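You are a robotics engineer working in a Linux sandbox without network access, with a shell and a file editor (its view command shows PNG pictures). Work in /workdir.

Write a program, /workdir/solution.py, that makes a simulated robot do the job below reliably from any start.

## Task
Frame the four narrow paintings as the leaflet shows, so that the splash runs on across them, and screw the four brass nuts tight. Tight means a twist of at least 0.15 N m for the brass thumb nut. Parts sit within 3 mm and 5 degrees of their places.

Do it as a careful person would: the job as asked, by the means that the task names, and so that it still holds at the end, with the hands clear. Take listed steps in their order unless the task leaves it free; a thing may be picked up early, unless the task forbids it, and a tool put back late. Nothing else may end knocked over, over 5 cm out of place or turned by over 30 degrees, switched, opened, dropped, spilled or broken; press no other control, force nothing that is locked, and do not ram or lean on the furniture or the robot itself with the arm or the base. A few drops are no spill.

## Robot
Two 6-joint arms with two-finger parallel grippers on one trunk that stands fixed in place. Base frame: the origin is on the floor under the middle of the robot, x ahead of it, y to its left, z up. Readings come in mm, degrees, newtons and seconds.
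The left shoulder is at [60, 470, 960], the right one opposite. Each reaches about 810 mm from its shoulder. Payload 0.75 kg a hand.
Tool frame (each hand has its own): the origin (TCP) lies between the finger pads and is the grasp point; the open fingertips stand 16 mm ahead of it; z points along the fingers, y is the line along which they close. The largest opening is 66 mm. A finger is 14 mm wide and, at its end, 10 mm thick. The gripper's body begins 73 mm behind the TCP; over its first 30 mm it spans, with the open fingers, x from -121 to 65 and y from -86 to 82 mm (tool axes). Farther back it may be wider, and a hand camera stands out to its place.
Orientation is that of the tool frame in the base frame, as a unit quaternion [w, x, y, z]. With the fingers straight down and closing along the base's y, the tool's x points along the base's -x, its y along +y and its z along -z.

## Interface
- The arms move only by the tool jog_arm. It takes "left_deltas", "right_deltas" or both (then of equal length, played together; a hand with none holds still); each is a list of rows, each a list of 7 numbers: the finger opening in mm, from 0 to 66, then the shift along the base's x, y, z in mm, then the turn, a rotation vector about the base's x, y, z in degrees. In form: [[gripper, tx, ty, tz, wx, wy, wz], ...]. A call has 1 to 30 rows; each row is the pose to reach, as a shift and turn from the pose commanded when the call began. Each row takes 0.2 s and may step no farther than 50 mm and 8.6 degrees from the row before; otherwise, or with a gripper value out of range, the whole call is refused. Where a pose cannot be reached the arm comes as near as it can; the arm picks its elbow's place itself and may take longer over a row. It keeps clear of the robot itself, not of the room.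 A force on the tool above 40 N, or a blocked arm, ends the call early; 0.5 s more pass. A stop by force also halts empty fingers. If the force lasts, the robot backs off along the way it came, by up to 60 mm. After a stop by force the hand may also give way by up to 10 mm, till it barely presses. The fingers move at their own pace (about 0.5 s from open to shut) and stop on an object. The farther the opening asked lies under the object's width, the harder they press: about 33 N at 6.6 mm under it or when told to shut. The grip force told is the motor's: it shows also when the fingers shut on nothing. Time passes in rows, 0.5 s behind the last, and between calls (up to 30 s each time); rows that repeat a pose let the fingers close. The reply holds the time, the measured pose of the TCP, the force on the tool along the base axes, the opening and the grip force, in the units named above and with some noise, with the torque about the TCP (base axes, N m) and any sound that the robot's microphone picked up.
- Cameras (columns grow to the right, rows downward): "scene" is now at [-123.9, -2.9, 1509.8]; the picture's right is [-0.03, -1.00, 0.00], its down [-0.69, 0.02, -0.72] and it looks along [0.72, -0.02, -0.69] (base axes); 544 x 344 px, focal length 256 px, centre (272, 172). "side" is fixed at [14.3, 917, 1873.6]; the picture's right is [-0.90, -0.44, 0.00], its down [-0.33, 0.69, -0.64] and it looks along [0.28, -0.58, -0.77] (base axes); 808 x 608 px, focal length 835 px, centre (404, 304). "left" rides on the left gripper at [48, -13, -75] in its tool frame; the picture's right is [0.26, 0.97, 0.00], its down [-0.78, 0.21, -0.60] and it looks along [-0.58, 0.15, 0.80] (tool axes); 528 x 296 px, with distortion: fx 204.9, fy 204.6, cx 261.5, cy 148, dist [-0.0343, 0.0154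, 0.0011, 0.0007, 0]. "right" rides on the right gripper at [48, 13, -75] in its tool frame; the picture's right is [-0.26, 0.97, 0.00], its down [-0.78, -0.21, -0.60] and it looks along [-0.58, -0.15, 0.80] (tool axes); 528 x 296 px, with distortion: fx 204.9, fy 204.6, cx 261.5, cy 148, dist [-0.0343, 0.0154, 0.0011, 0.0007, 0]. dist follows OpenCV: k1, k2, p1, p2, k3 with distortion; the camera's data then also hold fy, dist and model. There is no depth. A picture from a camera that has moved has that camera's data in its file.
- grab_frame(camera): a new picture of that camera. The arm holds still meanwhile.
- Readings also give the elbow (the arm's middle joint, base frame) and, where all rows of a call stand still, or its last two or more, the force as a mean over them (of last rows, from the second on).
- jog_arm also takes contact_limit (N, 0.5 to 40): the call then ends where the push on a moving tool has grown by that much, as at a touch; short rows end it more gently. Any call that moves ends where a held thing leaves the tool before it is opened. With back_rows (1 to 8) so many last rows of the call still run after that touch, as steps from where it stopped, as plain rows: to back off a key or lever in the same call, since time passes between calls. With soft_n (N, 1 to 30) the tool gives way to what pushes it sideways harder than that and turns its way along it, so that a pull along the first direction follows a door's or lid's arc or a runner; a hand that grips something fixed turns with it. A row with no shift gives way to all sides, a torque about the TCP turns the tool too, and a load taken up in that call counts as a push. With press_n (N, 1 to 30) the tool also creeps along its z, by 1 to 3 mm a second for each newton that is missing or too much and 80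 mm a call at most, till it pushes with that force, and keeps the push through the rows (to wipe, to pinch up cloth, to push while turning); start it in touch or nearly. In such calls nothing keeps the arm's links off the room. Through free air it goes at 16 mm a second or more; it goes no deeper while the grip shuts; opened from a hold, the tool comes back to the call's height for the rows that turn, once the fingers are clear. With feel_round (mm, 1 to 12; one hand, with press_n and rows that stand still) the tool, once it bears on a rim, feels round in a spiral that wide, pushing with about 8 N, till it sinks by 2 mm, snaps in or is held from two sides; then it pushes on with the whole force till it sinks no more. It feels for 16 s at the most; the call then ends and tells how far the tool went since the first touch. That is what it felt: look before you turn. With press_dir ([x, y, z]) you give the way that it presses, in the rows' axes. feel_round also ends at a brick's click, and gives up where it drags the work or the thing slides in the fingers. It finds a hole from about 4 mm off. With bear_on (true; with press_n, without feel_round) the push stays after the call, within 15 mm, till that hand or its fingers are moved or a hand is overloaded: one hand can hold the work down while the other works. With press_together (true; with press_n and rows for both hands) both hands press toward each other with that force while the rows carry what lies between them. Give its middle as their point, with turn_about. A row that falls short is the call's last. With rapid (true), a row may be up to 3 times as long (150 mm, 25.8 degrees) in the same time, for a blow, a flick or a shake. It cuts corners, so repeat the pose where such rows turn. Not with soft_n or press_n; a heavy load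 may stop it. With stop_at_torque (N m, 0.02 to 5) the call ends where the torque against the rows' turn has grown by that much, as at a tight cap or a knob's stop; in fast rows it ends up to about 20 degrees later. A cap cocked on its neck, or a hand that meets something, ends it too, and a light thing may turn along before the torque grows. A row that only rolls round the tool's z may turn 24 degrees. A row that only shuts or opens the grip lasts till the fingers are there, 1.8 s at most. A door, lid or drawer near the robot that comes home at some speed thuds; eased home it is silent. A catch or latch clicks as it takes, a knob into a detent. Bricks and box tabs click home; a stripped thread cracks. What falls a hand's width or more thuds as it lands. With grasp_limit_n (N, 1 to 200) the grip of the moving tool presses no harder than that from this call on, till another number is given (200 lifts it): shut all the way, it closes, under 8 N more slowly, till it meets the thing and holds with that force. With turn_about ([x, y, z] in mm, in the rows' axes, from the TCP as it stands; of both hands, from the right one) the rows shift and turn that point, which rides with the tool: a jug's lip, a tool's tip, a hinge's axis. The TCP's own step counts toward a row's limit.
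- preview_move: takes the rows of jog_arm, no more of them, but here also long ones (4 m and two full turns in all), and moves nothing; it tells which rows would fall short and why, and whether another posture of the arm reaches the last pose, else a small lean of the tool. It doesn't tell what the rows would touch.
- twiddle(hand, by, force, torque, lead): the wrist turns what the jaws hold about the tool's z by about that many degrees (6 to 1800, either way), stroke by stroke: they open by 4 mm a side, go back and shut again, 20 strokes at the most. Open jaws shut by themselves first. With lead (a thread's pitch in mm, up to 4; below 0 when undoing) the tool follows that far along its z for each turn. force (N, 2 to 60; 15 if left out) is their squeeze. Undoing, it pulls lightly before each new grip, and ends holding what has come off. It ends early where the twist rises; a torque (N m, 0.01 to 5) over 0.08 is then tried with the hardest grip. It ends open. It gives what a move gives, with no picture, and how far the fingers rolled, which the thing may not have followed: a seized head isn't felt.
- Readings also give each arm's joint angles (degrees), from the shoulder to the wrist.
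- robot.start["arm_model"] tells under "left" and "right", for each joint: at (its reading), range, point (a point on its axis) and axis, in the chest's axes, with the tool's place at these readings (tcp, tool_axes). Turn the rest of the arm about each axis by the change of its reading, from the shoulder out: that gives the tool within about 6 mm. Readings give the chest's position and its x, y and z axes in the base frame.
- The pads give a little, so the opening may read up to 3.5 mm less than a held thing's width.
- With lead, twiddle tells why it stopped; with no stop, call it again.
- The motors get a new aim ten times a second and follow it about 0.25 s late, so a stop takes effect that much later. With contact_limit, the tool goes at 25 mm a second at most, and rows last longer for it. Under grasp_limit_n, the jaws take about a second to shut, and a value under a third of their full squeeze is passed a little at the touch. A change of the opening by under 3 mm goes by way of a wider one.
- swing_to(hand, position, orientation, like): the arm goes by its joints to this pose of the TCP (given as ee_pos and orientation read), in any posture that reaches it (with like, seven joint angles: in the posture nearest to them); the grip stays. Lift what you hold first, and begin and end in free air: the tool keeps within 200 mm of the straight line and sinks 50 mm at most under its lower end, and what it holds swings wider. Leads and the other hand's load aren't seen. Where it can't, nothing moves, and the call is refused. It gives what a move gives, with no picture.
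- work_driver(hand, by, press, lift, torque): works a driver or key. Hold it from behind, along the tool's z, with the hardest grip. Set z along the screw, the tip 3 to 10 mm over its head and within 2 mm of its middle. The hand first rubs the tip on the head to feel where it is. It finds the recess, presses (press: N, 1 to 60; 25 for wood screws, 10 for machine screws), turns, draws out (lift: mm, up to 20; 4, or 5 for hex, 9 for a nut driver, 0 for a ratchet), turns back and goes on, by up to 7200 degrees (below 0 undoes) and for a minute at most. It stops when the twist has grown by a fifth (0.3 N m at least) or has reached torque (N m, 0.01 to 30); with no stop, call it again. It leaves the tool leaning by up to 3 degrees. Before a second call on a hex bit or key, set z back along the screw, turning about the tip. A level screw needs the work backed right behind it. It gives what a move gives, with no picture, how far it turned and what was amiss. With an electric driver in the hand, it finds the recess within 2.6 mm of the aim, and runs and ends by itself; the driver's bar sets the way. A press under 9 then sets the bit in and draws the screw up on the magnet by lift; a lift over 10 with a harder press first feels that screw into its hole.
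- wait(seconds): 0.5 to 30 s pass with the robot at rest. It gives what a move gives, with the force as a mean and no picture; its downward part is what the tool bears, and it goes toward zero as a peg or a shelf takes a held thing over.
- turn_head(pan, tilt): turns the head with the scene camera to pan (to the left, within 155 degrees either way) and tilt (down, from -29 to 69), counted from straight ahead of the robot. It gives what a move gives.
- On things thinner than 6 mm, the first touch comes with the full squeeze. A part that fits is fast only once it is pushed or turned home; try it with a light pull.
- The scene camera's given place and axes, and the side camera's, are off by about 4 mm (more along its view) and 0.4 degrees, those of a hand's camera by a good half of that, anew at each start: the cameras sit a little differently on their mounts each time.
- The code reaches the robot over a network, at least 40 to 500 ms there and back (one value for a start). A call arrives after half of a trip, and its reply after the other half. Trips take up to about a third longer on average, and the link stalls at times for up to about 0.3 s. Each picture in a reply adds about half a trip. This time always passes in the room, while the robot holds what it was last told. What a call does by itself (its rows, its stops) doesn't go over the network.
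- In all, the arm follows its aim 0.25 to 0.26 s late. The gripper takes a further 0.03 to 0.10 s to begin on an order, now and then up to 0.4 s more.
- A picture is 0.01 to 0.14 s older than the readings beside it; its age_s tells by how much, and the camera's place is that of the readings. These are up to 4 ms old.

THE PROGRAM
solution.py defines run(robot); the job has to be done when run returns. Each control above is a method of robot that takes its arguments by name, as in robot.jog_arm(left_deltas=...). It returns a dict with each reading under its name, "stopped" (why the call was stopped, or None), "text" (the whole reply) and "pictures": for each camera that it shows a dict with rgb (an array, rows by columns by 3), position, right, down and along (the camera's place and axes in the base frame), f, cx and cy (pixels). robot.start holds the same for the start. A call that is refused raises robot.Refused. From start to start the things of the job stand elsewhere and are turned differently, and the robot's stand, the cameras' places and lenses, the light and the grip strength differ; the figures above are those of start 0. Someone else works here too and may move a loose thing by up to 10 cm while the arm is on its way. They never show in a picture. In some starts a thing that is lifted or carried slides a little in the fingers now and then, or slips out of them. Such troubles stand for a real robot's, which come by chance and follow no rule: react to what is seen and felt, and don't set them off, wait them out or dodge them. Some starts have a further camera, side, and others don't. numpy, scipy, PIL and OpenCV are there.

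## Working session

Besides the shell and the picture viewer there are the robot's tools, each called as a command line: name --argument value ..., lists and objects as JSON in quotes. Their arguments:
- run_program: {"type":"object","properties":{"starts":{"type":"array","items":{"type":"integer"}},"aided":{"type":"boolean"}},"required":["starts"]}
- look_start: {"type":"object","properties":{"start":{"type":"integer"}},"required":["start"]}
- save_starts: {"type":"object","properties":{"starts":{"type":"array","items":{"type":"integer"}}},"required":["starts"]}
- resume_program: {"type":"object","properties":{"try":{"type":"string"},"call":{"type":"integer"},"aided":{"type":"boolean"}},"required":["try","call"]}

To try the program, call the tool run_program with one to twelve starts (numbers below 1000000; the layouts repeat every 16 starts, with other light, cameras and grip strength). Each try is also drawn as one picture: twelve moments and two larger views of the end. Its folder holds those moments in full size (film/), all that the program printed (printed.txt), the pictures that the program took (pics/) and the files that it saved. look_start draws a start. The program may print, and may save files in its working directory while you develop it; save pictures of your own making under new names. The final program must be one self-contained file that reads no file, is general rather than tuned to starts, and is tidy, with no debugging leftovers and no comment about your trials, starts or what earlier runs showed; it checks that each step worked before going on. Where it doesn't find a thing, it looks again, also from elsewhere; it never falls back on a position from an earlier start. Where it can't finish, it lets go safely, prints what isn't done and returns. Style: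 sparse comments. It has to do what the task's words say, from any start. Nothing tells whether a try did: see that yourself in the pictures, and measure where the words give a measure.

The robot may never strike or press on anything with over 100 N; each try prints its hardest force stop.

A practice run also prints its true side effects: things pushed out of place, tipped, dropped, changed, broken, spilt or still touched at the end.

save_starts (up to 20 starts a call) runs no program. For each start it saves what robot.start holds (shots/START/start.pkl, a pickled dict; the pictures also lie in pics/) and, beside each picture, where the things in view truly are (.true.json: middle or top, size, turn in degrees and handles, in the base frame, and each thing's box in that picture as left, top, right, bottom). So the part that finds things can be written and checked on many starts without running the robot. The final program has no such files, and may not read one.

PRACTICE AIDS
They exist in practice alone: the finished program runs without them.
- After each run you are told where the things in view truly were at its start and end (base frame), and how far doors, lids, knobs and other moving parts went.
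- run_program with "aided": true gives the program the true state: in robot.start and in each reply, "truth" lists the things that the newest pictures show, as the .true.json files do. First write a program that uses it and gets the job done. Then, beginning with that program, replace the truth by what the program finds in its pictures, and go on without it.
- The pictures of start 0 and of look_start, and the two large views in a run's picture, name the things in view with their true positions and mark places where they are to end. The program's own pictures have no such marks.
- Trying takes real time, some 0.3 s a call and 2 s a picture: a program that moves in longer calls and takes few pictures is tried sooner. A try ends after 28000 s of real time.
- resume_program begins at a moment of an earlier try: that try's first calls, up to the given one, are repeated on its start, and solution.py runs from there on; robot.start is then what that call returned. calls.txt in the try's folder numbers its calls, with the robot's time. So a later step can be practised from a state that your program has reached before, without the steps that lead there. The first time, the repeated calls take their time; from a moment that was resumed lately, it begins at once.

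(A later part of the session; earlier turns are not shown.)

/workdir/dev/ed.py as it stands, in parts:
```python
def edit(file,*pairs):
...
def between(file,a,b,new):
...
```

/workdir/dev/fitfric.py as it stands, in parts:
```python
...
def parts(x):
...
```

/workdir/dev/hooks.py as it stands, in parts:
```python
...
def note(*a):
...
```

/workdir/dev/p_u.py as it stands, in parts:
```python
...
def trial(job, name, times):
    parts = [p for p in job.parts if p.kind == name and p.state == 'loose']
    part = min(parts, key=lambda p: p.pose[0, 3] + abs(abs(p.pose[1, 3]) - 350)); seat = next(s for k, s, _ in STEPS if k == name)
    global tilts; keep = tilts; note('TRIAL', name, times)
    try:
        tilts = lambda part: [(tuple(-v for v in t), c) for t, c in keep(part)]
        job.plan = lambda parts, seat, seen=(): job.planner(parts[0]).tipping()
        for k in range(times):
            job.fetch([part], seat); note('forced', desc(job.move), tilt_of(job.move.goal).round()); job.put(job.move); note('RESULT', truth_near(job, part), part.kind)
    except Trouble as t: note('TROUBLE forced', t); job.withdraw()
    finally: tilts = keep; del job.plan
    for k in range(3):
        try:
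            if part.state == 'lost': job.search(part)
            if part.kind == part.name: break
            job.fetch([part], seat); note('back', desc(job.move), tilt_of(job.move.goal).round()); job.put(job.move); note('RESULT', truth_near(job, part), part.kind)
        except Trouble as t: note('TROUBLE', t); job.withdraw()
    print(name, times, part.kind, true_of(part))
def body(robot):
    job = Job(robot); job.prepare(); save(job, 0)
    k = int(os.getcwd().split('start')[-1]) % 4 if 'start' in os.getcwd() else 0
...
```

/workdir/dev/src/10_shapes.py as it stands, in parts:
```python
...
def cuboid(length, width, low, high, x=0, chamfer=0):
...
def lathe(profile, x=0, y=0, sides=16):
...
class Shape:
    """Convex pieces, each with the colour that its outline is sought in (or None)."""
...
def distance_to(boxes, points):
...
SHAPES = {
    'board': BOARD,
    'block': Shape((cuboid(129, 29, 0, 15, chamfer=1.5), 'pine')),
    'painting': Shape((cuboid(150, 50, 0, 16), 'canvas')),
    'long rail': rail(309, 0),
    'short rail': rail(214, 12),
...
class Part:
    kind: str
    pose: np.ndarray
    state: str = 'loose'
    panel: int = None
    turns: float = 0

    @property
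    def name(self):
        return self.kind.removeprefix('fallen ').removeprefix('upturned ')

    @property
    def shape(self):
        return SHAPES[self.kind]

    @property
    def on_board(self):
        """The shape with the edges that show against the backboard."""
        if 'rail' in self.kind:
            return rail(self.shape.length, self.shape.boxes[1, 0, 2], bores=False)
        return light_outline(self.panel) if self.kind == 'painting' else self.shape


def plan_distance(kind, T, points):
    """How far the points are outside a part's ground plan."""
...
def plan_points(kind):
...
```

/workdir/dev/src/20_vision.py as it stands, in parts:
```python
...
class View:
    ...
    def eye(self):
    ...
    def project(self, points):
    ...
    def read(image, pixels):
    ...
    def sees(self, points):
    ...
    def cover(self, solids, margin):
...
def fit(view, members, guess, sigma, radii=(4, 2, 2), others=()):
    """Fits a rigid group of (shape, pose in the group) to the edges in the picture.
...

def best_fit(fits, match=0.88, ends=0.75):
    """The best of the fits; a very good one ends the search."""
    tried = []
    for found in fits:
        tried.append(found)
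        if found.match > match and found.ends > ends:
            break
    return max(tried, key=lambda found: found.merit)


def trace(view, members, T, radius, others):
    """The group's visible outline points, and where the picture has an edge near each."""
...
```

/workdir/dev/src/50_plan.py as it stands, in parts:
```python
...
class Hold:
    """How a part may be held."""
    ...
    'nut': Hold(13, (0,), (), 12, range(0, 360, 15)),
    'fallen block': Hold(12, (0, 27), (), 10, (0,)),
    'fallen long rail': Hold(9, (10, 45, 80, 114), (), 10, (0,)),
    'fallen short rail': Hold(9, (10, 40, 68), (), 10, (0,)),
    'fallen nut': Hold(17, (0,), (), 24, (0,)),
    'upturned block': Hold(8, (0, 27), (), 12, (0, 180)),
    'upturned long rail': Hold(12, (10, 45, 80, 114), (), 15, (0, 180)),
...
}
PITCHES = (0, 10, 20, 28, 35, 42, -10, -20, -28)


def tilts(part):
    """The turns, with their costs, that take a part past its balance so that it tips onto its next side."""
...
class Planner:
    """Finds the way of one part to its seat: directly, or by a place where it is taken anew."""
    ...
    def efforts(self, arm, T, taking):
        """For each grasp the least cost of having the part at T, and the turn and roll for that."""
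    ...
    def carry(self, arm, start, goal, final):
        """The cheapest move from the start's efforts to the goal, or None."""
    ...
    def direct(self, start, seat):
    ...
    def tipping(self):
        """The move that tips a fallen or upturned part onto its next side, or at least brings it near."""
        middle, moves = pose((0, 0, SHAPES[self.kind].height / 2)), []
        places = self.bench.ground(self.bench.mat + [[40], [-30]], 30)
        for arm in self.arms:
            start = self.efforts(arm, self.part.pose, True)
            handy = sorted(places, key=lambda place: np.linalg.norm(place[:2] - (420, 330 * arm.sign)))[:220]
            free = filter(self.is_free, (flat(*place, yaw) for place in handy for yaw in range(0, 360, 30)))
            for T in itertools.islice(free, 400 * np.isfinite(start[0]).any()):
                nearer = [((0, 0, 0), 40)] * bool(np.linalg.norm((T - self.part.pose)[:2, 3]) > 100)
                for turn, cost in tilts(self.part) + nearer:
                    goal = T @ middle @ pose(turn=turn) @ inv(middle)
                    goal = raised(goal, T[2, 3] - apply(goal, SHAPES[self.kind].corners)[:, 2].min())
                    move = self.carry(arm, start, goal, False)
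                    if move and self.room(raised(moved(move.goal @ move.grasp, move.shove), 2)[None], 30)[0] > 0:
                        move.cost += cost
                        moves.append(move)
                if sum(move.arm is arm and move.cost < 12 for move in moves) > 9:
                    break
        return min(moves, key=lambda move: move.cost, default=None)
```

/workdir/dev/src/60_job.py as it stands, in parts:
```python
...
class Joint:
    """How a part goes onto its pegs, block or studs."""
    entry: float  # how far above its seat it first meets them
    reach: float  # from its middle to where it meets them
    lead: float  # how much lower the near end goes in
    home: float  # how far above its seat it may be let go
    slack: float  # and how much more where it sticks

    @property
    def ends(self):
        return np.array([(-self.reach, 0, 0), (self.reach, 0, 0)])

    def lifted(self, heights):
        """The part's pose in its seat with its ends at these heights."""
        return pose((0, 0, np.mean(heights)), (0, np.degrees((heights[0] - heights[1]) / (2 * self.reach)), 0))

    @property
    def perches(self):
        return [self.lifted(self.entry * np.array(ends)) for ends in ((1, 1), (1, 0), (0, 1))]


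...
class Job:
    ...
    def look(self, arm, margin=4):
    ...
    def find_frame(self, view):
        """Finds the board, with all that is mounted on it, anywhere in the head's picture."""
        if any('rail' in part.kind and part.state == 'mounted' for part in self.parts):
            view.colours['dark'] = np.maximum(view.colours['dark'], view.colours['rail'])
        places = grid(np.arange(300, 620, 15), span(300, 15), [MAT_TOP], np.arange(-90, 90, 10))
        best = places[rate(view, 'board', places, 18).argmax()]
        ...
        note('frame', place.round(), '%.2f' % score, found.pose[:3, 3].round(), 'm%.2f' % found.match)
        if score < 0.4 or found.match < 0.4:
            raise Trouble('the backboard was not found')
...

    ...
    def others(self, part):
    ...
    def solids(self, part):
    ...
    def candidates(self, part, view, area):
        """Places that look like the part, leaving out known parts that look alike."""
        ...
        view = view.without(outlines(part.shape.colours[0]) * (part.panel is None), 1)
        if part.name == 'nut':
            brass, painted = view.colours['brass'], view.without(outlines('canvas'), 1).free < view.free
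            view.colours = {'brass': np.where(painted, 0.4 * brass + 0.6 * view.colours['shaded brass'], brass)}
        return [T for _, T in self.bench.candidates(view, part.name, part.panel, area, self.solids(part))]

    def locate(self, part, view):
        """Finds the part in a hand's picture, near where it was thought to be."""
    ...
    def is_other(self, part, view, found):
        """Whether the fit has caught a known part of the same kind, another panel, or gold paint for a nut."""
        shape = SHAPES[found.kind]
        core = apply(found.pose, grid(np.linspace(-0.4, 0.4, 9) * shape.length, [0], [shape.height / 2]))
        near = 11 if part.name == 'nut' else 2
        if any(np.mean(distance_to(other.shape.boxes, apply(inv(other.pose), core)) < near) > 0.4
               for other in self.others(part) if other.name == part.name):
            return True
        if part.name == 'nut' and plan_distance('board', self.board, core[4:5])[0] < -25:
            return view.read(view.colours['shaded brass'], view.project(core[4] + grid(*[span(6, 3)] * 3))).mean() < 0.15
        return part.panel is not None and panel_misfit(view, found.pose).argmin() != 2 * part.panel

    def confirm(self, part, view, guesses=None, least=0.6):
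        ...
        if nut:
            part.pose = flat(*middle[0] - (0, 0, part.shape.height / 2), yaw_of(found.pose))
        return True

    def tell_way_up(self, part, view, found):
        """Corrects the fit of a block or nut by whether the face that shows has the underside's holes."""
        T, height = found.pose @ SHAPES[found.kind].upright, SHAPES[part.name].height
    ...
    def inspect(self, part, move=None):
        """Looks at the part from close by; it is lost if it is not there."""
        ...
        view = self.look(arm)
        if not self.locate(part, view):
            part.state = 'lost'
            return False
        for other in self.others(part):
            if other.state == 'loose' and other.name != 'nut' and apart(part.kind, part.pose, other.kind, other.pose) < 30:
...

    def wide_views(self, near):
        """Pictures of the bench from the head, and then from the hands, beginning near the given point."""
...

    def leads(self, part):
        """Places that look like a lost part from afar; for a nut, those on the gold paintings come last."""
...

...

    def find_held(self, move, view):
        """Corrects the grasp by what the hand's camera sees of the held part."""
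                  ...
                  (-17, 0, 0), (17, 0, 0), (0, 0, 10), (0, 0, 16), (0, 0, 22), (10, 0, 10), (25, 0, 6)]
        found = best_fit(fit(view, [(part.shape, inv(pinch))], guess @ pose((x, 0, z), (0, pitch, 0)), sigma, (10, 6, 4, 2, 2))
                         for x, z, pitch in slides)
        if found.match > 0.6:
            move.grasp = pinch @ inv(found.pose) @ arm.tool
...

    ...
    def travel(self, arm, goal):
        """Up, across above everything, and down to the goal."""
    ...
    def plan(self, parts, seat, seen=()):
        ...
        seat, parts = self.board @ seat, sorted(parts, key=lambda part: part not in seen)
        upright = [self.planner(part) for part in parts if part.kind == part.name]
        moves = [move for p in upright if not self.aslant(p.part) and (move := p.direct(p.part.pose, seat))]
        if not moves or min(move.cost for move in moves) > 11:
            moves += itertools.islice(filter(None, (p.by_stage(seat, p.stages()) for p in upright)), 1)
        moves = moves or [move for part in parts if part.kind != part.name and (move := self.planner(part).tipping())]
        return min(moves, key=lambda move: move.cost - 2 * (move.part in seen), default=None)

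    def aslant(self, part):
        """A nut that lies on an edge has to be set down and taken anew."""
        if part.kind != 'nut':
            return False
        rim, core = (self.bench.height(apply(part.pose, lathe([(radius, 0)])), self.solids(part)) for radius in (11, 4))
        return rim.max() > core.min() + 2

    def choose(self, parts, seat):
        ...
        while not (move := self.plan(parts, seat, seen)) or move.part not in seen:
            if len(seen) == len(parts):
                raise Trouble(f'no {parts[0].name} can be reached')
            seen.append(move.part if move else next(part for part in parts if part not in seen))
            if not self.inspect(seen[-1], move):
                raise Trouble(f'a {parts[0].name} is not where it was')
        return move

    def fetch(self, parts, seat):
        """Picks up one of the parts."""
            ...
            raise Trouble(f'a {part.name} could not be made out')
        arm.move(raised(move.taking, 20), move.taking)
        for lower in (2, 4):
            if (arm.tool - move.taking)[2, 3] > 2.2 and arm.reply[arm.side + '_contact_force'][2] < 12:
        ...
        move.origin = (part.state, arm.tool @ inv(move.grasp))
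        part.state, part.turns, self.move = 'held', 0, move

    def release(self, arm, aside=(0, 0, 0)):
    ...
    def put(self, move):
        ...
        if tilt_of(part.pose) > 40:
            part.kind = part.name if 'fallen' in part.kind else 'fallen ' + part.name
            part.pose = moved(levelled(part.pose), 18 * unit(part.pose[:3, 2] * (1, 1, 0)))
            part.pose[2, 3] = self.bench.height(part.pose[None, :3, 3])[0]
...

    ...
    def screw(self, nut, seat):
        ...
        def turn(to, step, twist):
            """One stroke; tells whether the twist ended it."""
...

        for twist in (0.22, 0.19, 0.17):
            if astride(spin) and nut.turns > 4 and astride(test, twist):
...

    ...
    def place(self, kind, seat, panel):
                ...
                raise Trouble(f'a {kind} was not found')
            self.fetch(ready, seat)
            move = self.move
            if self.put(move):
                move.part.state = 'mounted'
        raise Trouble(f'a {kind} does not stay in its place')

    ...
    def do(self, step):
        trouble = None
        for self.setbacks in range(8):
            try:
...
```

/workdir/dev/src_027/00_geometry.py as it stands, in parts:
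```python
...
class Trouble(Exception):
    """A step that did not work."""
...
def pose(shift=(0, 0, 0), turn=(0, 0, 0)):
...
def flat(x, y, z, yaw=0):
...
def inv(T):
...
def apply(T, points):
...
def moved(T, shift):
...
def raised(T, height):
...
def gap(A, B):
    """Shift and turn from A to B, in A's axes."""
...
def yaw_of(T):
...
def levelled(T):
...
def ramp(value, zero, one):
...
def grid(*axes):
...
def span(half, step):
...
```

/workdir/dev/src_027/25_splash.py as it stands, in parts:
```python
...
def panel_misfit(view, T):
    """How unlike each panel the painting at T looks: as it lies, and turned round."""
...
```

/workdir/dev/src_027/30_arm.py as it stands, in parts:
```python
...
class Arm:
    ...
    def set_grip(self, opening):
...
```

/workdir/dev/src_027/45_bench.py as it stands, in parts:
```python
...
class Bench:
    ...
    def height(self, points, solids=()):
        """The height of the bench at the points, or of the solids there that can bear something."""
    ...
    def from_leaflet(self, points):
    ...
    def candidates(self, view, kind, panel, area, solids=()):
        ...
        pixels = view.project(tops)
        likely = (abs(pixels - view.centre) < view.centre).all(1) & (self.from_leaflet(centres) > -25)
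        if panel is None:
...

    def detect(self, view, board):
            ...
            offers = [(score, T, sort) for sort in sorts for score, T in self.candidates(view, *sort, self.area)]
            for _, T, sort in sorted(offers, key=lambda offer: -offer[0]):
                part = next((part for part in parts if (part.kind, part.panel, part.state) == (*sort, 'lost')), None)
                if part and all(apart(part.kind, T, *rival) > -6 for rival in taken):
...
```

```bash
cd /workdir; cp -r dev/src dev/src_031; python - <<'EOF'
exec(open('dev/ed.py').read())
edit('src/10_shapes.py',
("    turns: float = 0\n", "    turns: float = 0\n    misses: tuple = ()  # where it was sought in vain\n"),
("""    @property
    def shape(self):
        return SHAPES[self.kind]
""",
"""    @property
    def shape(self):
        return SHAPES[self.kind]

    @property
    def next_kind(self):
        \"\"\"What a fallen or upturned part is after a quarter turn.\"\"\"
        return self.name if 'fallen' in self.kind else 'fallen ' + self.name
"""))
edit('src/20_vision.py',
('''def best_fit(fits, match=0.88, ends=0.75):''', '''def best_fit(fits, match=0.88, ends=0.75, penalty=lambda T: 0):'''),
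("    return max(tried, key=lambda found: found.merit)\n\n\ndef trace", "    return max(tried, key=lambda found: found.merit - penalty(found.pose))\n\n\ndef trace"),
)
edit('src/45_bench.py',
("(self.from_leaflet(centres) > -25)", "(self.from_leaflet(centres + (0, 0, 40)) > 12)"),
("""            for _, T, sort in sorted(offers, key=lambda offer: -offer[0]):
""",
"""            shown = lambda T, kind: view.sees(apply(T, plan_points(kind))).mean()
            for _, T, sort in sorted(offers, key=lambda offer: -offer[0] * (2 + shown(offer[1], offer[2][0]))):
"""))
edit('src/50_plan.py',
("    'fallen block': Hold(12, (0, 27), (), 10, (0,)),", "    'fallen block': Hold(12, (0, 27, 50), (), 10, (0,)),"),
("    'fallen long rail': Hold(9,", "    'fallen long rail': Hold(12,"),
("    'fallen short rail': Hold(9,", "    'fallen short rail': Hold(12,"),
("    'upturned block': Hold(8, (0, 27), (), 12, (0, 180)),", "    'upturned block': Hold(11, (0, 27, 50), (), 12, (0, 180)),"),
("PITCHES = (0, 10, 20, 28, 35, 42, -10, -20, -28)\n", "PITCHES = (0, 10, 20, 28, 35, 42, -10, -20, -28)\nPASSING = flat(420, 0, 910, 90)  # where a part goes from hand to hand\n"),
("""    if part.name == 'nut':
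        return [((0, -70, 0), 0), ((0, -58, 0), 12)]
    return [((-55, 0, 0), 0), ((-52, 0, 0), 15)] if part.shape.width > part.shape.height else [((-47, 0, 0), 0)]
""",
"""    if part.kind == part.name:
        return [((0, 0, 0), 0)]
    if part.name == 'nut':
        return [((0, -70, 0), 0), ((0, -58, 0), 12)]
    return [((-47, 0, 0), 0)] * bool(part.shape.width < part.shape.height)
"""),
('''        """The move that tips a fallen or upturned part onto its next side, or at least brings it near."""''',
 '''        """The move to a free place on the mat, where a fallen or upturned part is tipped onto its next side."""'''),
)
s=open('dev/src/50_plan.py').read().rstrip('\n')+'''

    def sharing(self, arm):
        """A planner for one arm, which has only the nearer end of a part that goes from hand to hand."""
        planner, length = copy.copy(self), self.part.shape.length
        barrier = Shape((cuboid(length, 60, -15, 35, -arm.sign * length / 4), None))
        planner.arms, planner.solids = [arm], self.solids + [(barrier, PASSING)]
        return planner

    def righting(self):
        """The next move of a part that does not lie right; one too wide to be tipped goes from hand to hand."""
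        moves = [self.sharing(arm).carry(arm, self.efforts(arm, self.part.pose, True), PASSING, False)
                 for arm in self.arms if not tilts(self.part)]
        return min(filter(None, moves), key=lambda move: move.cost, default=None) or self.tipping()


'''
open('dev/src/50_plan.py','w').write(s)

edit('src/60_job.py',
("if score < 0.4 or found.match < 0.4:", "if score < 0.3 or found.match < 0.4:"),
("""        return [T for _, T in self.bench.candidates(view, part.name, part.panel, area, self.solids(part))]
""",
"""        kinds = [part.name] + ['fallen block'] * (part.name == 'block' and part.state == 'lost')
        offers = [offer for kind in kinds for offer in self.bench.candidates(view, kind, part.panel, area, self.solids(part))]
        afar = lambda T: ramp(np.linalg.norm((T - part.pose)[:2, 3]), 100, 400)
        places = [T for _, T in sorted(offers, key=lambda offer: 0.2 * afar(offer[1]) - offer[0])]
        return [T for n, T in enumerate(places) if all(np.linalg.norm((T - U)[:2, 3]) > 8 for U in places[:n])]
"""),
("""        \"\"\"Whether the fit has caught a known part of the same kind, another panel, or gold paint for a nut.\"\"\"
        shape = SHAPES[found.kind]
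        core = apply(found.pose, grid(np.linspace(-0.4, 0.4, 9) * shape.length, [0], [shape.height / 2]))
        near = 11 if part.name == 'nut' else 2
        if any(np.mean(distance_to(other.shape.boxes, apply(inv(other.pose), core)) < near) > 0.4
               for other in self.others(part) if other.name == part.name):
            return True
        if part.name == 'nut' and plan_distance('board', self.board, core[4:5])[0] < -25:
            return view.read(view.colours['shaded brass'], view.project(core[4] + grid(*[span(6, 3)] * 3))).mean() < 0.15
        return part.panel is not None and panel_misfit(view, found.pose).argmin() != 2 * part.panel
""",
"""        \"\"\"Whether the fit has caught a known part of the same kind, another panel, or something of another colour.\"\"\"
        shape, nut = SHAPES[found.kind], part.name == 'nut'
        core = apply(found.pose, grid(np.linspace(-0.4, 0.4, 17) * shape.length, [0], [shape.height / 2]))
        for other in self.others(part):
            within = lambda points: np.mean(distance_to(other.shape.boxes, apply(inv(other.pose), points)) < 2 + 9 * nut)
            stacked = other.state != 'mounted' and part.panel is None and within(core - (0, 0, shape.height)) > 0.7
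            if other.name == part.name and (within(core) > 0.4 or stacked):
                return True
        if part.panel is not None:
            return panel_misfit(view, found.pose).argmin() != 2 * part.panel
        if nut:
            shaded = view.read(view.colours['shaded brass'], view.project(core[8] + grid(*[span(6, 3)] * 3)))
            return plan_distance('board', self.board, core[8:9])[0] < -25 and shaded.mean() < 0.15
        top = core + shape.height / 2 * found.pose[:3, 2]
        seen = view.sees(top)
        return view.read(view.colours[shape.colours[0]], view.project(top)) @ seen < 0.5 * (seen.sum() + 1)
"""),
("""            part.pose = flat(*middle[0] - (0, 0, part.shape.height / 2), yaw_of(found.pose))
        return True
""",
"""            part.pose = flat(*middle[0] - (0, 0, part.shape.height / 2), yaw_of(found.pose))
            if (edge := self.edge_under(part)) and abs(rise := edge - 2.5 - part.pose[2, 3]) < 10:
                part.pose = moved(part.pose, rise * (view.eye - middle[0]) / (view.eye - middle[0])[2])
        return True
"""),
("""        found = best_fit(fit(view, [(part.shape, inv(pinch))], guess @ pose((x, 0, z), (0, pitch, 0)), sigma, (10, 6, 4, 2, 2))
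                         for x, z, pitch in slides)
""",
"""        fits = (fit(view, [(part.shape, inv(pinch))], guess @ pose((x, 0, z), (0, pitch, 0)), sigma, (10, 6, 4, 2, 2))
                for x, z, pitch in slides[:4 if part.name == 'nut' else None])
        found = best_fit(fits, 0.93, 0.85, lambda T: 0.003 * abs(gap(guess, T)) @ (2, 0, 2, 0, 1, 0))
"""),
("""        upright = [self.planner(part) for part in parts if part.kind == part.name]
        moves = [move for p in upright if not self.aslant(p.part) and (move := p.direct(p.part.pose, seat))]
""",
"""        amiss = [part for part in parts if part.kind != part.name or self.edge_under(part)]
        upright = [self.planner(part) for part in parts if part not in amiss]
        moves = [move for p in upright if (move := p.direct(p.part.pose, seat))]
"""),
("[move for part in parts if part.kind != part.name and (move := self.planner(part).tipping())]", "[move for part in amiss if (move := self.planner(part).righting())]"),
("""    def aslant(self, part):
        \"\"\"A nut that lies on an edge has to be set down and taken anew.\"\"\"
        if part.kind != 'nut':
            return False
        rim, core = (self.bench.height(apply(part.pose, lathe([(radius, 0)])), self.solids(part)) for radius in (11, 4))
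        return rim.max() > core.min() + 2
""",
"""    def edge_under(self, part):
        \"\"\"The height of the edge on which a nut leans, if any; such a nut has to be set down and taken anew.\"\"\"
        rim, core = (self.bench.height(apply(part.pose, lathe([(radius, 0)])), self.solids(part)) for radius in (11, 4))
        return rim.max() if part.kind == 'nut' and rim.max() > core.min() + 2 else None
"""),
("""            if len(seen) == len(parts):
                raise Trouble(f'no {parts[0].name} can be reached')
            seen.append(move.part if move else next(part for part in parts if part not in seen))
            if not self.inspect(seen[-1], move):
                raise Trouble(f'a {parts[0].name} is not where it was')
""",
"""            if len(seen) == len(parts):
                self.miss(seen[-1])
                raise Trouble(f'no {parts[0].name} can be reached')
            seen.append(move.part if move else next(part for part in parts if part not in seen))
            if not self.inspect(seen[-1], move):
                raise Trouble(f'a {parts[0].name} is not where it was')
"""),
("""        if not self.locate(part, view):
            part.state = 'lost'
            return False
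""",
"""        if not self.locate(part, view):
            self.miss(part)
            return False
"""),
("""            part.kind = part.name if 'fallen' in part.kind else 'fallen ' + part.name
""", """            part.kind = part.next_kind
"""),
("""        arm.move(raised(move.taking, 20), move.taking)
        for lower in (2, 4):""",
"""        self.grip(move)

    def grip(self, move):
        arm, part = move.arm, move.part
        arm.move(raised(move.taking, 20), move.taking)
        for lower in (2, 4):"""),
("""        part.state, part.turns, self.move = 'held', 0, move
""",
"""        part.state, part.turns, part.misses, self.move = 'held', 0, (), move

    def pass_over(self, move):
        \"\"\"Turns the held part a quarter turn in the air and takes it with the other hand.\"\"\"
        giver, part, taker = move.arm, move.part, self.arms[move.arm.side == 'left']
        middle = raised(PASSING, part.shape.height / 2)
        roll = lambda angle: middle @ pose(turn=(-angle, 0, 0)) @ inv(middle)
        anew = Part(part.next_kind, roll(90) @ PASSING @ part.shape.upright @ inv(SHAPES[part.next_kind].upright))
        onward = Planner(self.arms, self.bench, self.board, anew, self.solids(part), 0).sharing(taker).tipping()
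        if not onward:
            raise Trouble(f'there is no room to set a {part.name} down')
        self.travel(giver, move.goal @ move.grasp)
        self.find_held(move, self.look(giver))
        giver.move(*(roll(angle) @ move.goal @ move.grasp for angle in range(0, 91, 30)))
        taker.grip = 50
        taker.move(raised(onward.taking, 50))
        self.grip(onward)
        onward.part, onward.origin, part.kind = part, ('staged', onward.goal), anew.kind
        giver.set_grip(50)
        giver.move(giver.tool @ pose((0, 0, -45)), giver.rest)
"""),
("""            self.fetch(ready, seat)
            move = self.move
""",
"""            self.fetch(ready, seat)
            if self.move.goal[2, 3] == PASSING[2, 3]:
                self.pass_over(self.move)
            move = self.move
"""),
("for twist in (0.22, 0.19, 0.17):", "for twist in (0.22, 0.19, 0.17, 0.155):"),
("for self.setbacks in range(8):", "for self.setbacks in range(10):"),
)
between('src/60_job.py', "    def leads(self, part):", "    def find_held(", '''    def miss(self, part):
        part.state = 'lost'
        part.misses += (part.pose[:2, 3],)

    def leads(self, part):
        """Places that look like a lost part from afar and were not tried yet; gold paint may mislead, so it comes last."""
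        paintings = [p.pose for p in self.others(part) if p.kind == 'painting' and part.name in ('nut', 'block')]
        painted = lambda T: any(plan_distance('painting', U, T[None, :3, 3])[0] < 8 for U in paintings)
        fresh = lambda T: all(np.linalg.norm(T[:2, 3] - miss) > 20 for miss in part.misses)
        later = []
        for view in self.wide_views(part.pose[:3, 3]):
            view.cover([self.bench.leaflet] * bool(view.eye[2] > 1300), 0)
            places = self.candidates(part, view, self.bench.area)
            later += [T for T in places if painted(T) and fresh(T)][:2]
            yield from itertools.islice((T for T in places if fresh(T) and not painted(T)), 3)
        yield from filter(fresh, later)

    def search(self, part):
        """Looks for a lost part from close by: where it was last, then wherever something looks like it."""
        last, misses = levelled(part.pose), part.misses
        part.kind, part.pose = part.name, last
        found = not misses and self.inspect(part)
        part.misses = misses
        for T in () if found else self.leads(part):
            part.kind, part.pose = part.name, T
            note('try', part.kind, T[:3, 3].round())
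            if found := self.inspect(part):
                break
            part.pose = last
        if found:
            part.state = 'staged'
            return
        part.misses = ()
        for other in self.others(part):
            if other.state == 'loose' and other.shape.colours[0] == part.shape.colours[0]:
                self.inspect(other)

''')
EOF
grep -n "aslant\|\.tipping" dev/src/*.py dev/p_t.py | cut -c1-150; sed -n 1,103p dev/src/00_geometry.py | grep -n -A8 "def levelled\|def unit\|def ramp"
```

```text
dev/src/45_bench.py:105:        """Fits a loose part's pose; at the mat's edge or on other parts it may lie aslant."""
dev/src/50_plan.py:236:        return min(filter(None, moves), key=lambda move: move.cost, default=None) or self.tipping()
dev/src/60_job.py:411:        onward = Planner(self.arms, self.bench, self.board, anew, self.solids(part), 0).sharing(taker).tipping()
dev/p_t.py:27:        job.plan = lambda parts, seat, seen=(): job.planner(parts[0]).tipping()
84:def levelled(T):
85-    return flat(*T[:3, 3], yaw_of(T))
86-
87-
88:def unit(v):
89-    return v / (np.linalg.norm(v, axis=-1, keepdims=True) + 1e-12)
90-
91-
92:def ramp(value, zero, one):
93-    return np.clip((value - zero) / (one - zero), 0, 1)
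94-
95-
96-def grid(*axes):
97-    return np.stack(np.meshgrid(*axes, indexing='ij'), -1).reshape(-1, len(axes)).astype(float)
98-
99-
100-def span(half, step):
```

```bash
cd /workdir; ls dev dev/src; wc -l dev/src/*; cat dev/src/00_geometry.py dev/src/10_shapes.py
```

```text
dev:
art.pkl
base.py
build.sh
cam.py
ck.sh
cks.py
colors.py
crop2.py
crops.py
ed.py
fiterr.py
fitfinger.py
fitfric.py
hooks.py
jbase.py
keep.sh
kin.py
lg.py
lib.py
mont.py
moves.py
n.sh
p_a.py
p_b.py
p_data.py
p_f.py
p_h.py
p_k.py
p_n.py
p_t.py
p_u.py
pnp0.py
pnp3.pkl
s.sh
show.py
showg.py
showj.py
showw.py
src
src_016
src_017
src_018
src_021
src_023
src_027
src_031
t_board.py
t_brass.py
t_ck.py
t_col.py
t_droop.py
t_fr.py
t_frame.py
t_gold.py
t_hang.py
t_held.py
t_held2.py
t_held3.py
t_held4.py
t_held5.py
t_ins.py
t_loc.py
t_local.py
t_nut.py
t_one.py
t_plan.py
t_put.py
t_rel.py
t_roll.py
t_seat.py
t_survey.py
t_sv.py
t_sv2.py
t_sv3.py
t_tip.py
t_x.py
t_z.py
tr.py
track0.py
w.sh
wbase.py
zoom.py

dev/src:
00_geometry.py
10_shapes.py
20_vision.py
25_splash.py
30_arm.py
40_calibrate.py
45_bench.py
50_plan.py
60_job.py
70_run.py
   103 dev/src/00_geometry.py
   168 dev/src/10_shapes.py
   279 dev/src/20_vision.py
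    57 dev/src/25_splash.py
   210 dev/src/30_arm.py
    75 dev/src/40_calibrate.py
   125 dev/src/45_bench.py
   238 dev/src/50_plan.py
   730 dev/src/60_job.py
    13 dev/src/70_run.py
  1998 total
"""Frames four paintings: blocks, paintings, long rails, short rails, thumb nuts.

Lengths are in mm and angles in degrees. A pose is a 4 x 4 matrix. A part's frame has its origin
in the middle of its underside and x along its length.
"""
import collections
import copy
import functools
import itertools
from dataclasses import dataclass

import cv2
import numpy as np
from scipy.optimize import least_squares, linprog
from scipy.spatial import ConvexHull
from scipy.spatial.transform import Rotation


class Trouble(Exception):
    """A step that did not work."""


class FrameMoved(Trouble):
    """The board does not show where it was last seen."""


# ---------------------------------------------------------------- geometry

def pose(shift=(0, 0, 0), turn=(0, 0, 0)):
    T = np.eye(4)
    T[:3, :3] = cv2.Rodrigues(np.radians(np.asarray(turn, float)))[0]
    T[:3, 3] = shift
    return T


def flat(x, y, z, yaw=0):
    return pose((x, y, z), (0, 0, yaw))


def inv(T):
    out = np.eye(4)
    out[:3, :3] = T[:3, :3].T
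    out[:3, 3] = -T[:3, 3] @ T[:3, :3]
    return out


def apply(T, points):
    return np.asarray(points, float) @ T[:3, :3].T + T[:3, 3]


def moved(T, shift):
    return pose(shift) @ T


def raised(T, height):
    return moved(T, (0, 0, height))


def turned(T, turn):
    """T turned about its own origin, by a rotation vector in the outer axes."""
    out = pose(turn=turn) @ T
    out[:3, 3] = T[:3, 3]
    return out


def rotvec(R):
    return Rotation.from_matrix(R[:3, :3]).as_rotvec(degrees=True)


def gap(A, B):
    """Shift and turn from A to B, in A's axes."""
    D = inv(A) @ B
    return np.r_[D[:3, 3], rotvec(D)]


def yaw_of(T):
    return np.degrees(np.arctan2(T[1, 0], T[0, 0]))


def tilt_of(T):
    return np.degrees(np.arccos(min(abs(T[2, 2]), 1)))


def levelled(T):
    return flat(*T[:3, 3], yaw_of(T))


def unit(v):
    return v / (np.linalg.norm(v, axis=-1, keepdims=True) + 1e-12)


def ramp(value, zero, one):
    return np.clip((value - zero) / (one - zero), 0, 1)


def grid(*axes):
    return np.stack(np.meshgrid(*axes, indexing='ij'), -1).reshape(-1, len(axes)).astype(float)


def span(half, step):
    return np.linspace(-half, half, 2 * int(np.ceil(half / step)) + 1)


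# ---------------------------------------------------------------- the parts

def cuboid(length, width, low, high, x=0, chamfer=0):
    levels = [(0, low), (0, high - chamfer), (chamfer, high)] if chamfer else [(0, low), (0, high)]
    return np.array([(x + a * (length / 2 - c), b * (width / 2 - c), z)
                     for c, z in levels for a in (-1, 1) for b in (-1, 1)], float)


def lathe(profile, x=0, y=0, sides=16):
    angles = np.arange(sides) * 2 * np.pi / sides
    return np.array([(x + r * np.cos(a), y + r * np.sin(a), z) for r, z in profile for a in angles])


def edge_samples(corners, step=4):
    """Rows of point, tangent, the two faces' normals and the length that the point stands for."""
    hull = ConvexHull(corners)
    normals, rows = hull.equations[:, :3], []
    for i, triangle in enumerate(hull.simplices):
        for k, j in enumerate(hull.neighbors[i]):
            if j > i and normals[i] @ normals[j] < 0.9999:
                a, b = corners[np.delete(triangle, k)]
                length = np.linalg.norm(b - a)
                count = int(np.ceil(length / step))
                rows += [np.r_[a + (n + 0.5) / count * (b - a), (b - a) / length,
                               normals[i], normals[j], length / count] for n in range(count)]
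    return np.array(rows)


FACES = ('canvas', 'light', 'bore')  # sought at the edge of the top face, not at the outline


class Shape:
    """Convex pieces, each with the colour that its outline is sought in (or None)."""

    def __init__(self, *pieces, upright=np.eye(4)):
        self.upright = upright
        self.pieces, self.colours = zip(*pieces)
        self.corners = np.vstack(self.pieces)
        self.boxes = np.array([(corners.min(0), corners.max(0)) for corners, _ in pieces])
        self.length, self.width, self.height = self.boxes[:, 1].max(0) - self.boxes[:, 0].min(0)
        self.edges = []
        for k, (corners, colour) in enumerate(pieces):
            rows = edge_samples(corners)
            if colour in FACES:
                self.edges.append(rows[rows[:, 2] > corners[:, 2].max() - 0.1] * np.r_[np.ones(12), 1 + 2 * (colour == 'bore')])
            else:
                self.edges.append(rows[distance_to(np.delete(self.boxes, k, 0), rows[:, :3]) > 0.1])

    def outline(self, eye):
        """For each piece the edge samples that bound it as seen from the eye."""
        for k, (rows, colour) in enumerate(zip(self.edges, self.colours)):
            ray = eye - rows[:, :3]
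            facing = [(ray * rows[:, n:n + 3]).sum(1) > 0 for n in (6, 9)]
            if colour in FACES:
                yield k, rows
            elif colour:
                yield k, rows[facing[0] != facing[1]]

    def hides(self, points, eye, but=None):
        """Which of the points have a piece between them and the eye."""
        boxes = self.boxes if but is None else np.delete(self.boxes, but, 0)
        ray = unit(eye - points)[:, None, None] + 1e-9
        t = (boxes + [[-0.7], [0.7]] - points[:, None, None]) / ray
        enter, leave = t.min(2).max(2), t.max(2).min(2)
        return ((enter < leave) & (leave > 2.5)).any(1)


def distance_to(boxes, points):
    if not len(boxes):
        return np.full(len(points), np.inf)
    out = np.maximum(boxes[:, 0] - points[:, None], points[:, None] - boxes[:, 1])
    return (np.linalg.norm(np.maximum(out, 0), axis=2) + np.minimum(out.max(2), 0)).min(1)


@functools.cache
def rail(length, lap_low, bores=True):
    ends = (10 - length / 2, length / 2 - 10)
    return Shape((cuboid(length - 40, 20, 0, 24), 'rail'),
                 *[(cuboid(20, 20, lap_low, lap_low + 12, x), 'rail') for x in ends],
                 *[(lathe([(3.5, lap_low + 11), (3.5, lap_low + 12)], x, sides=20), 'bore') for x in ends if bores])


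def tipped(shape, turn):
    """The shape as it lies after a quarter turn."""
    corners = apply(pose(turn=turn), shape.corners)
    T = pose(-np.r_[(corners.min(0) + corners.max(0))[:2] / 2, corners[:, 2].min()], turn)
    pieces = [(apply(T, piece), colour) for piece, colour in zip(shape.pieces, shape.colours) if colour != 'bore']
    return Shape(*pieces, upright=T @ shape.upright)


PLATE = 6
ROWS = (97.5, 32.5, -32.5, -97.5)
STUDS = [(x, y) for x in (97, -97) for y in (144.5, -144.5)]
BOARD = Shape((cuboid(214, 309, 0, PLATE), 'dark'),
              *[(lathe([(4, PLATE), (4, 15.5), (2.5, 17)], x, y, 12), 'pale') for x in (-40, 40) for y in ROWS],
              *[(lathe([(3, PLATE), (3, 38), (2.2, 39)], x, y, 12), 'steel') for x, y in STUDS])
SHAPES = {
    'board': BOARD,
    'block': Shape((cuboid(129, 29, 0, 15, chamfer=1.5), 'pine')),
    'painting': Shape((cuboid(150, 50, 0, 16), 'canvas')),
    'long rail': rail(309, 0),
    'short rail': rail(214, 12),
    'nut': Shape((lathe([(10.5, 0), (10.5, 14), (8.5, 16)], sides=24), 'brass')),
}
for name in ('block', 'long rail', 'short rail', 'nut'):
    turn = (0, 90, 0) if name == 'nut' else (90, 0, 0)
    SHAPES['fallen ' + name] = tipped(SHAPES[name], turn)
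    SHAPES['upturned ' + name] = tipped(SHAPES['fallen ' + name], turn)
HOLES = {'block': (-40, 40), 'nut': (0,)}  # where the underside has blind holes
ROUND = ('nut', 'upturned nut')
PAINTING_SEAT, RAIL_TOP = 9, PLATE + 24
# Kind, seat on the board and panel, in the leaflet's order.
STEPS = ([('block', flat(0, y, PLATE), None) for y in ROWS]
         + [('painting', flat(0, ROWS[k], PAINTING_SEAT), k) for k in (3, 2, 1, 0)]
         + [('long rail', flat(x, 0, PLATE, 90), None) for x in (-97, 97)]
         + [('short rail', flat(0, y, PLATE), None) for y in (144.5, -144.5)]
         + [('nut', flat(x, y, RAIL_TOP), None) for x, y in STUDS])
ORDER = [*range(12), *range(4, 8), *range(12, 16), *range(4, 8)]  # the paintings are checked twice more
MAT_TOP, TABLE_TOP = 746, 740


@dataclass(eq=False)
class Part:
    kind: str
    pose: np.ndarray
    state: str = 'loose'
    panel: int = None
    turns: float = 0
    misses: tuple = ()  # where it was sought in vain

    @property
    def name(self):
        return self.kind.removeprefix('fallen ').removeprefix('upturned ')

    @property
    def shape(self):
        return SHAPES[self.kind]

    @property
    def next_kind(self):
        """What a fallen or upturned part is after a quarter turn."""
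        return self.name if 'fallen' in self.kind else 'fallen ' + self.name

    @property
    def on_board(self):
        """The shape with the edges that show against the backboard."""
        if 'rail' in self.kind:
            return rail(self.shape.length, self.shape.boxes[1, 0, 2], bores=False)
        return light_outline(self.panel) if self.kind == 'painting' else self.shape


def plan_distance(kind, T, points):
    """How far the points are outside a part's ground plan."""
    half = np.array([SHAPES[kind].length, SHAPES[kind].width]) / 2
    return distance_to(np.array([[-half, half]]), apply(inv(T), points)[:, :2])


@functools.cache
def plan_points(kind):
    points = grid(span(SHAPES[kind].length / 2, 6), span(SHAPES[kind].width / 2, 6), [0])
    return points[np.linalg.norm(points, axis=1) < 12] if kind in ROUND else points


def apart(kind, T, other, U):
    """The room between two parts in plan; below zero where they overlap."""
    return plan_distance(other, U, apply(T, plan_points(kind))).min()
```

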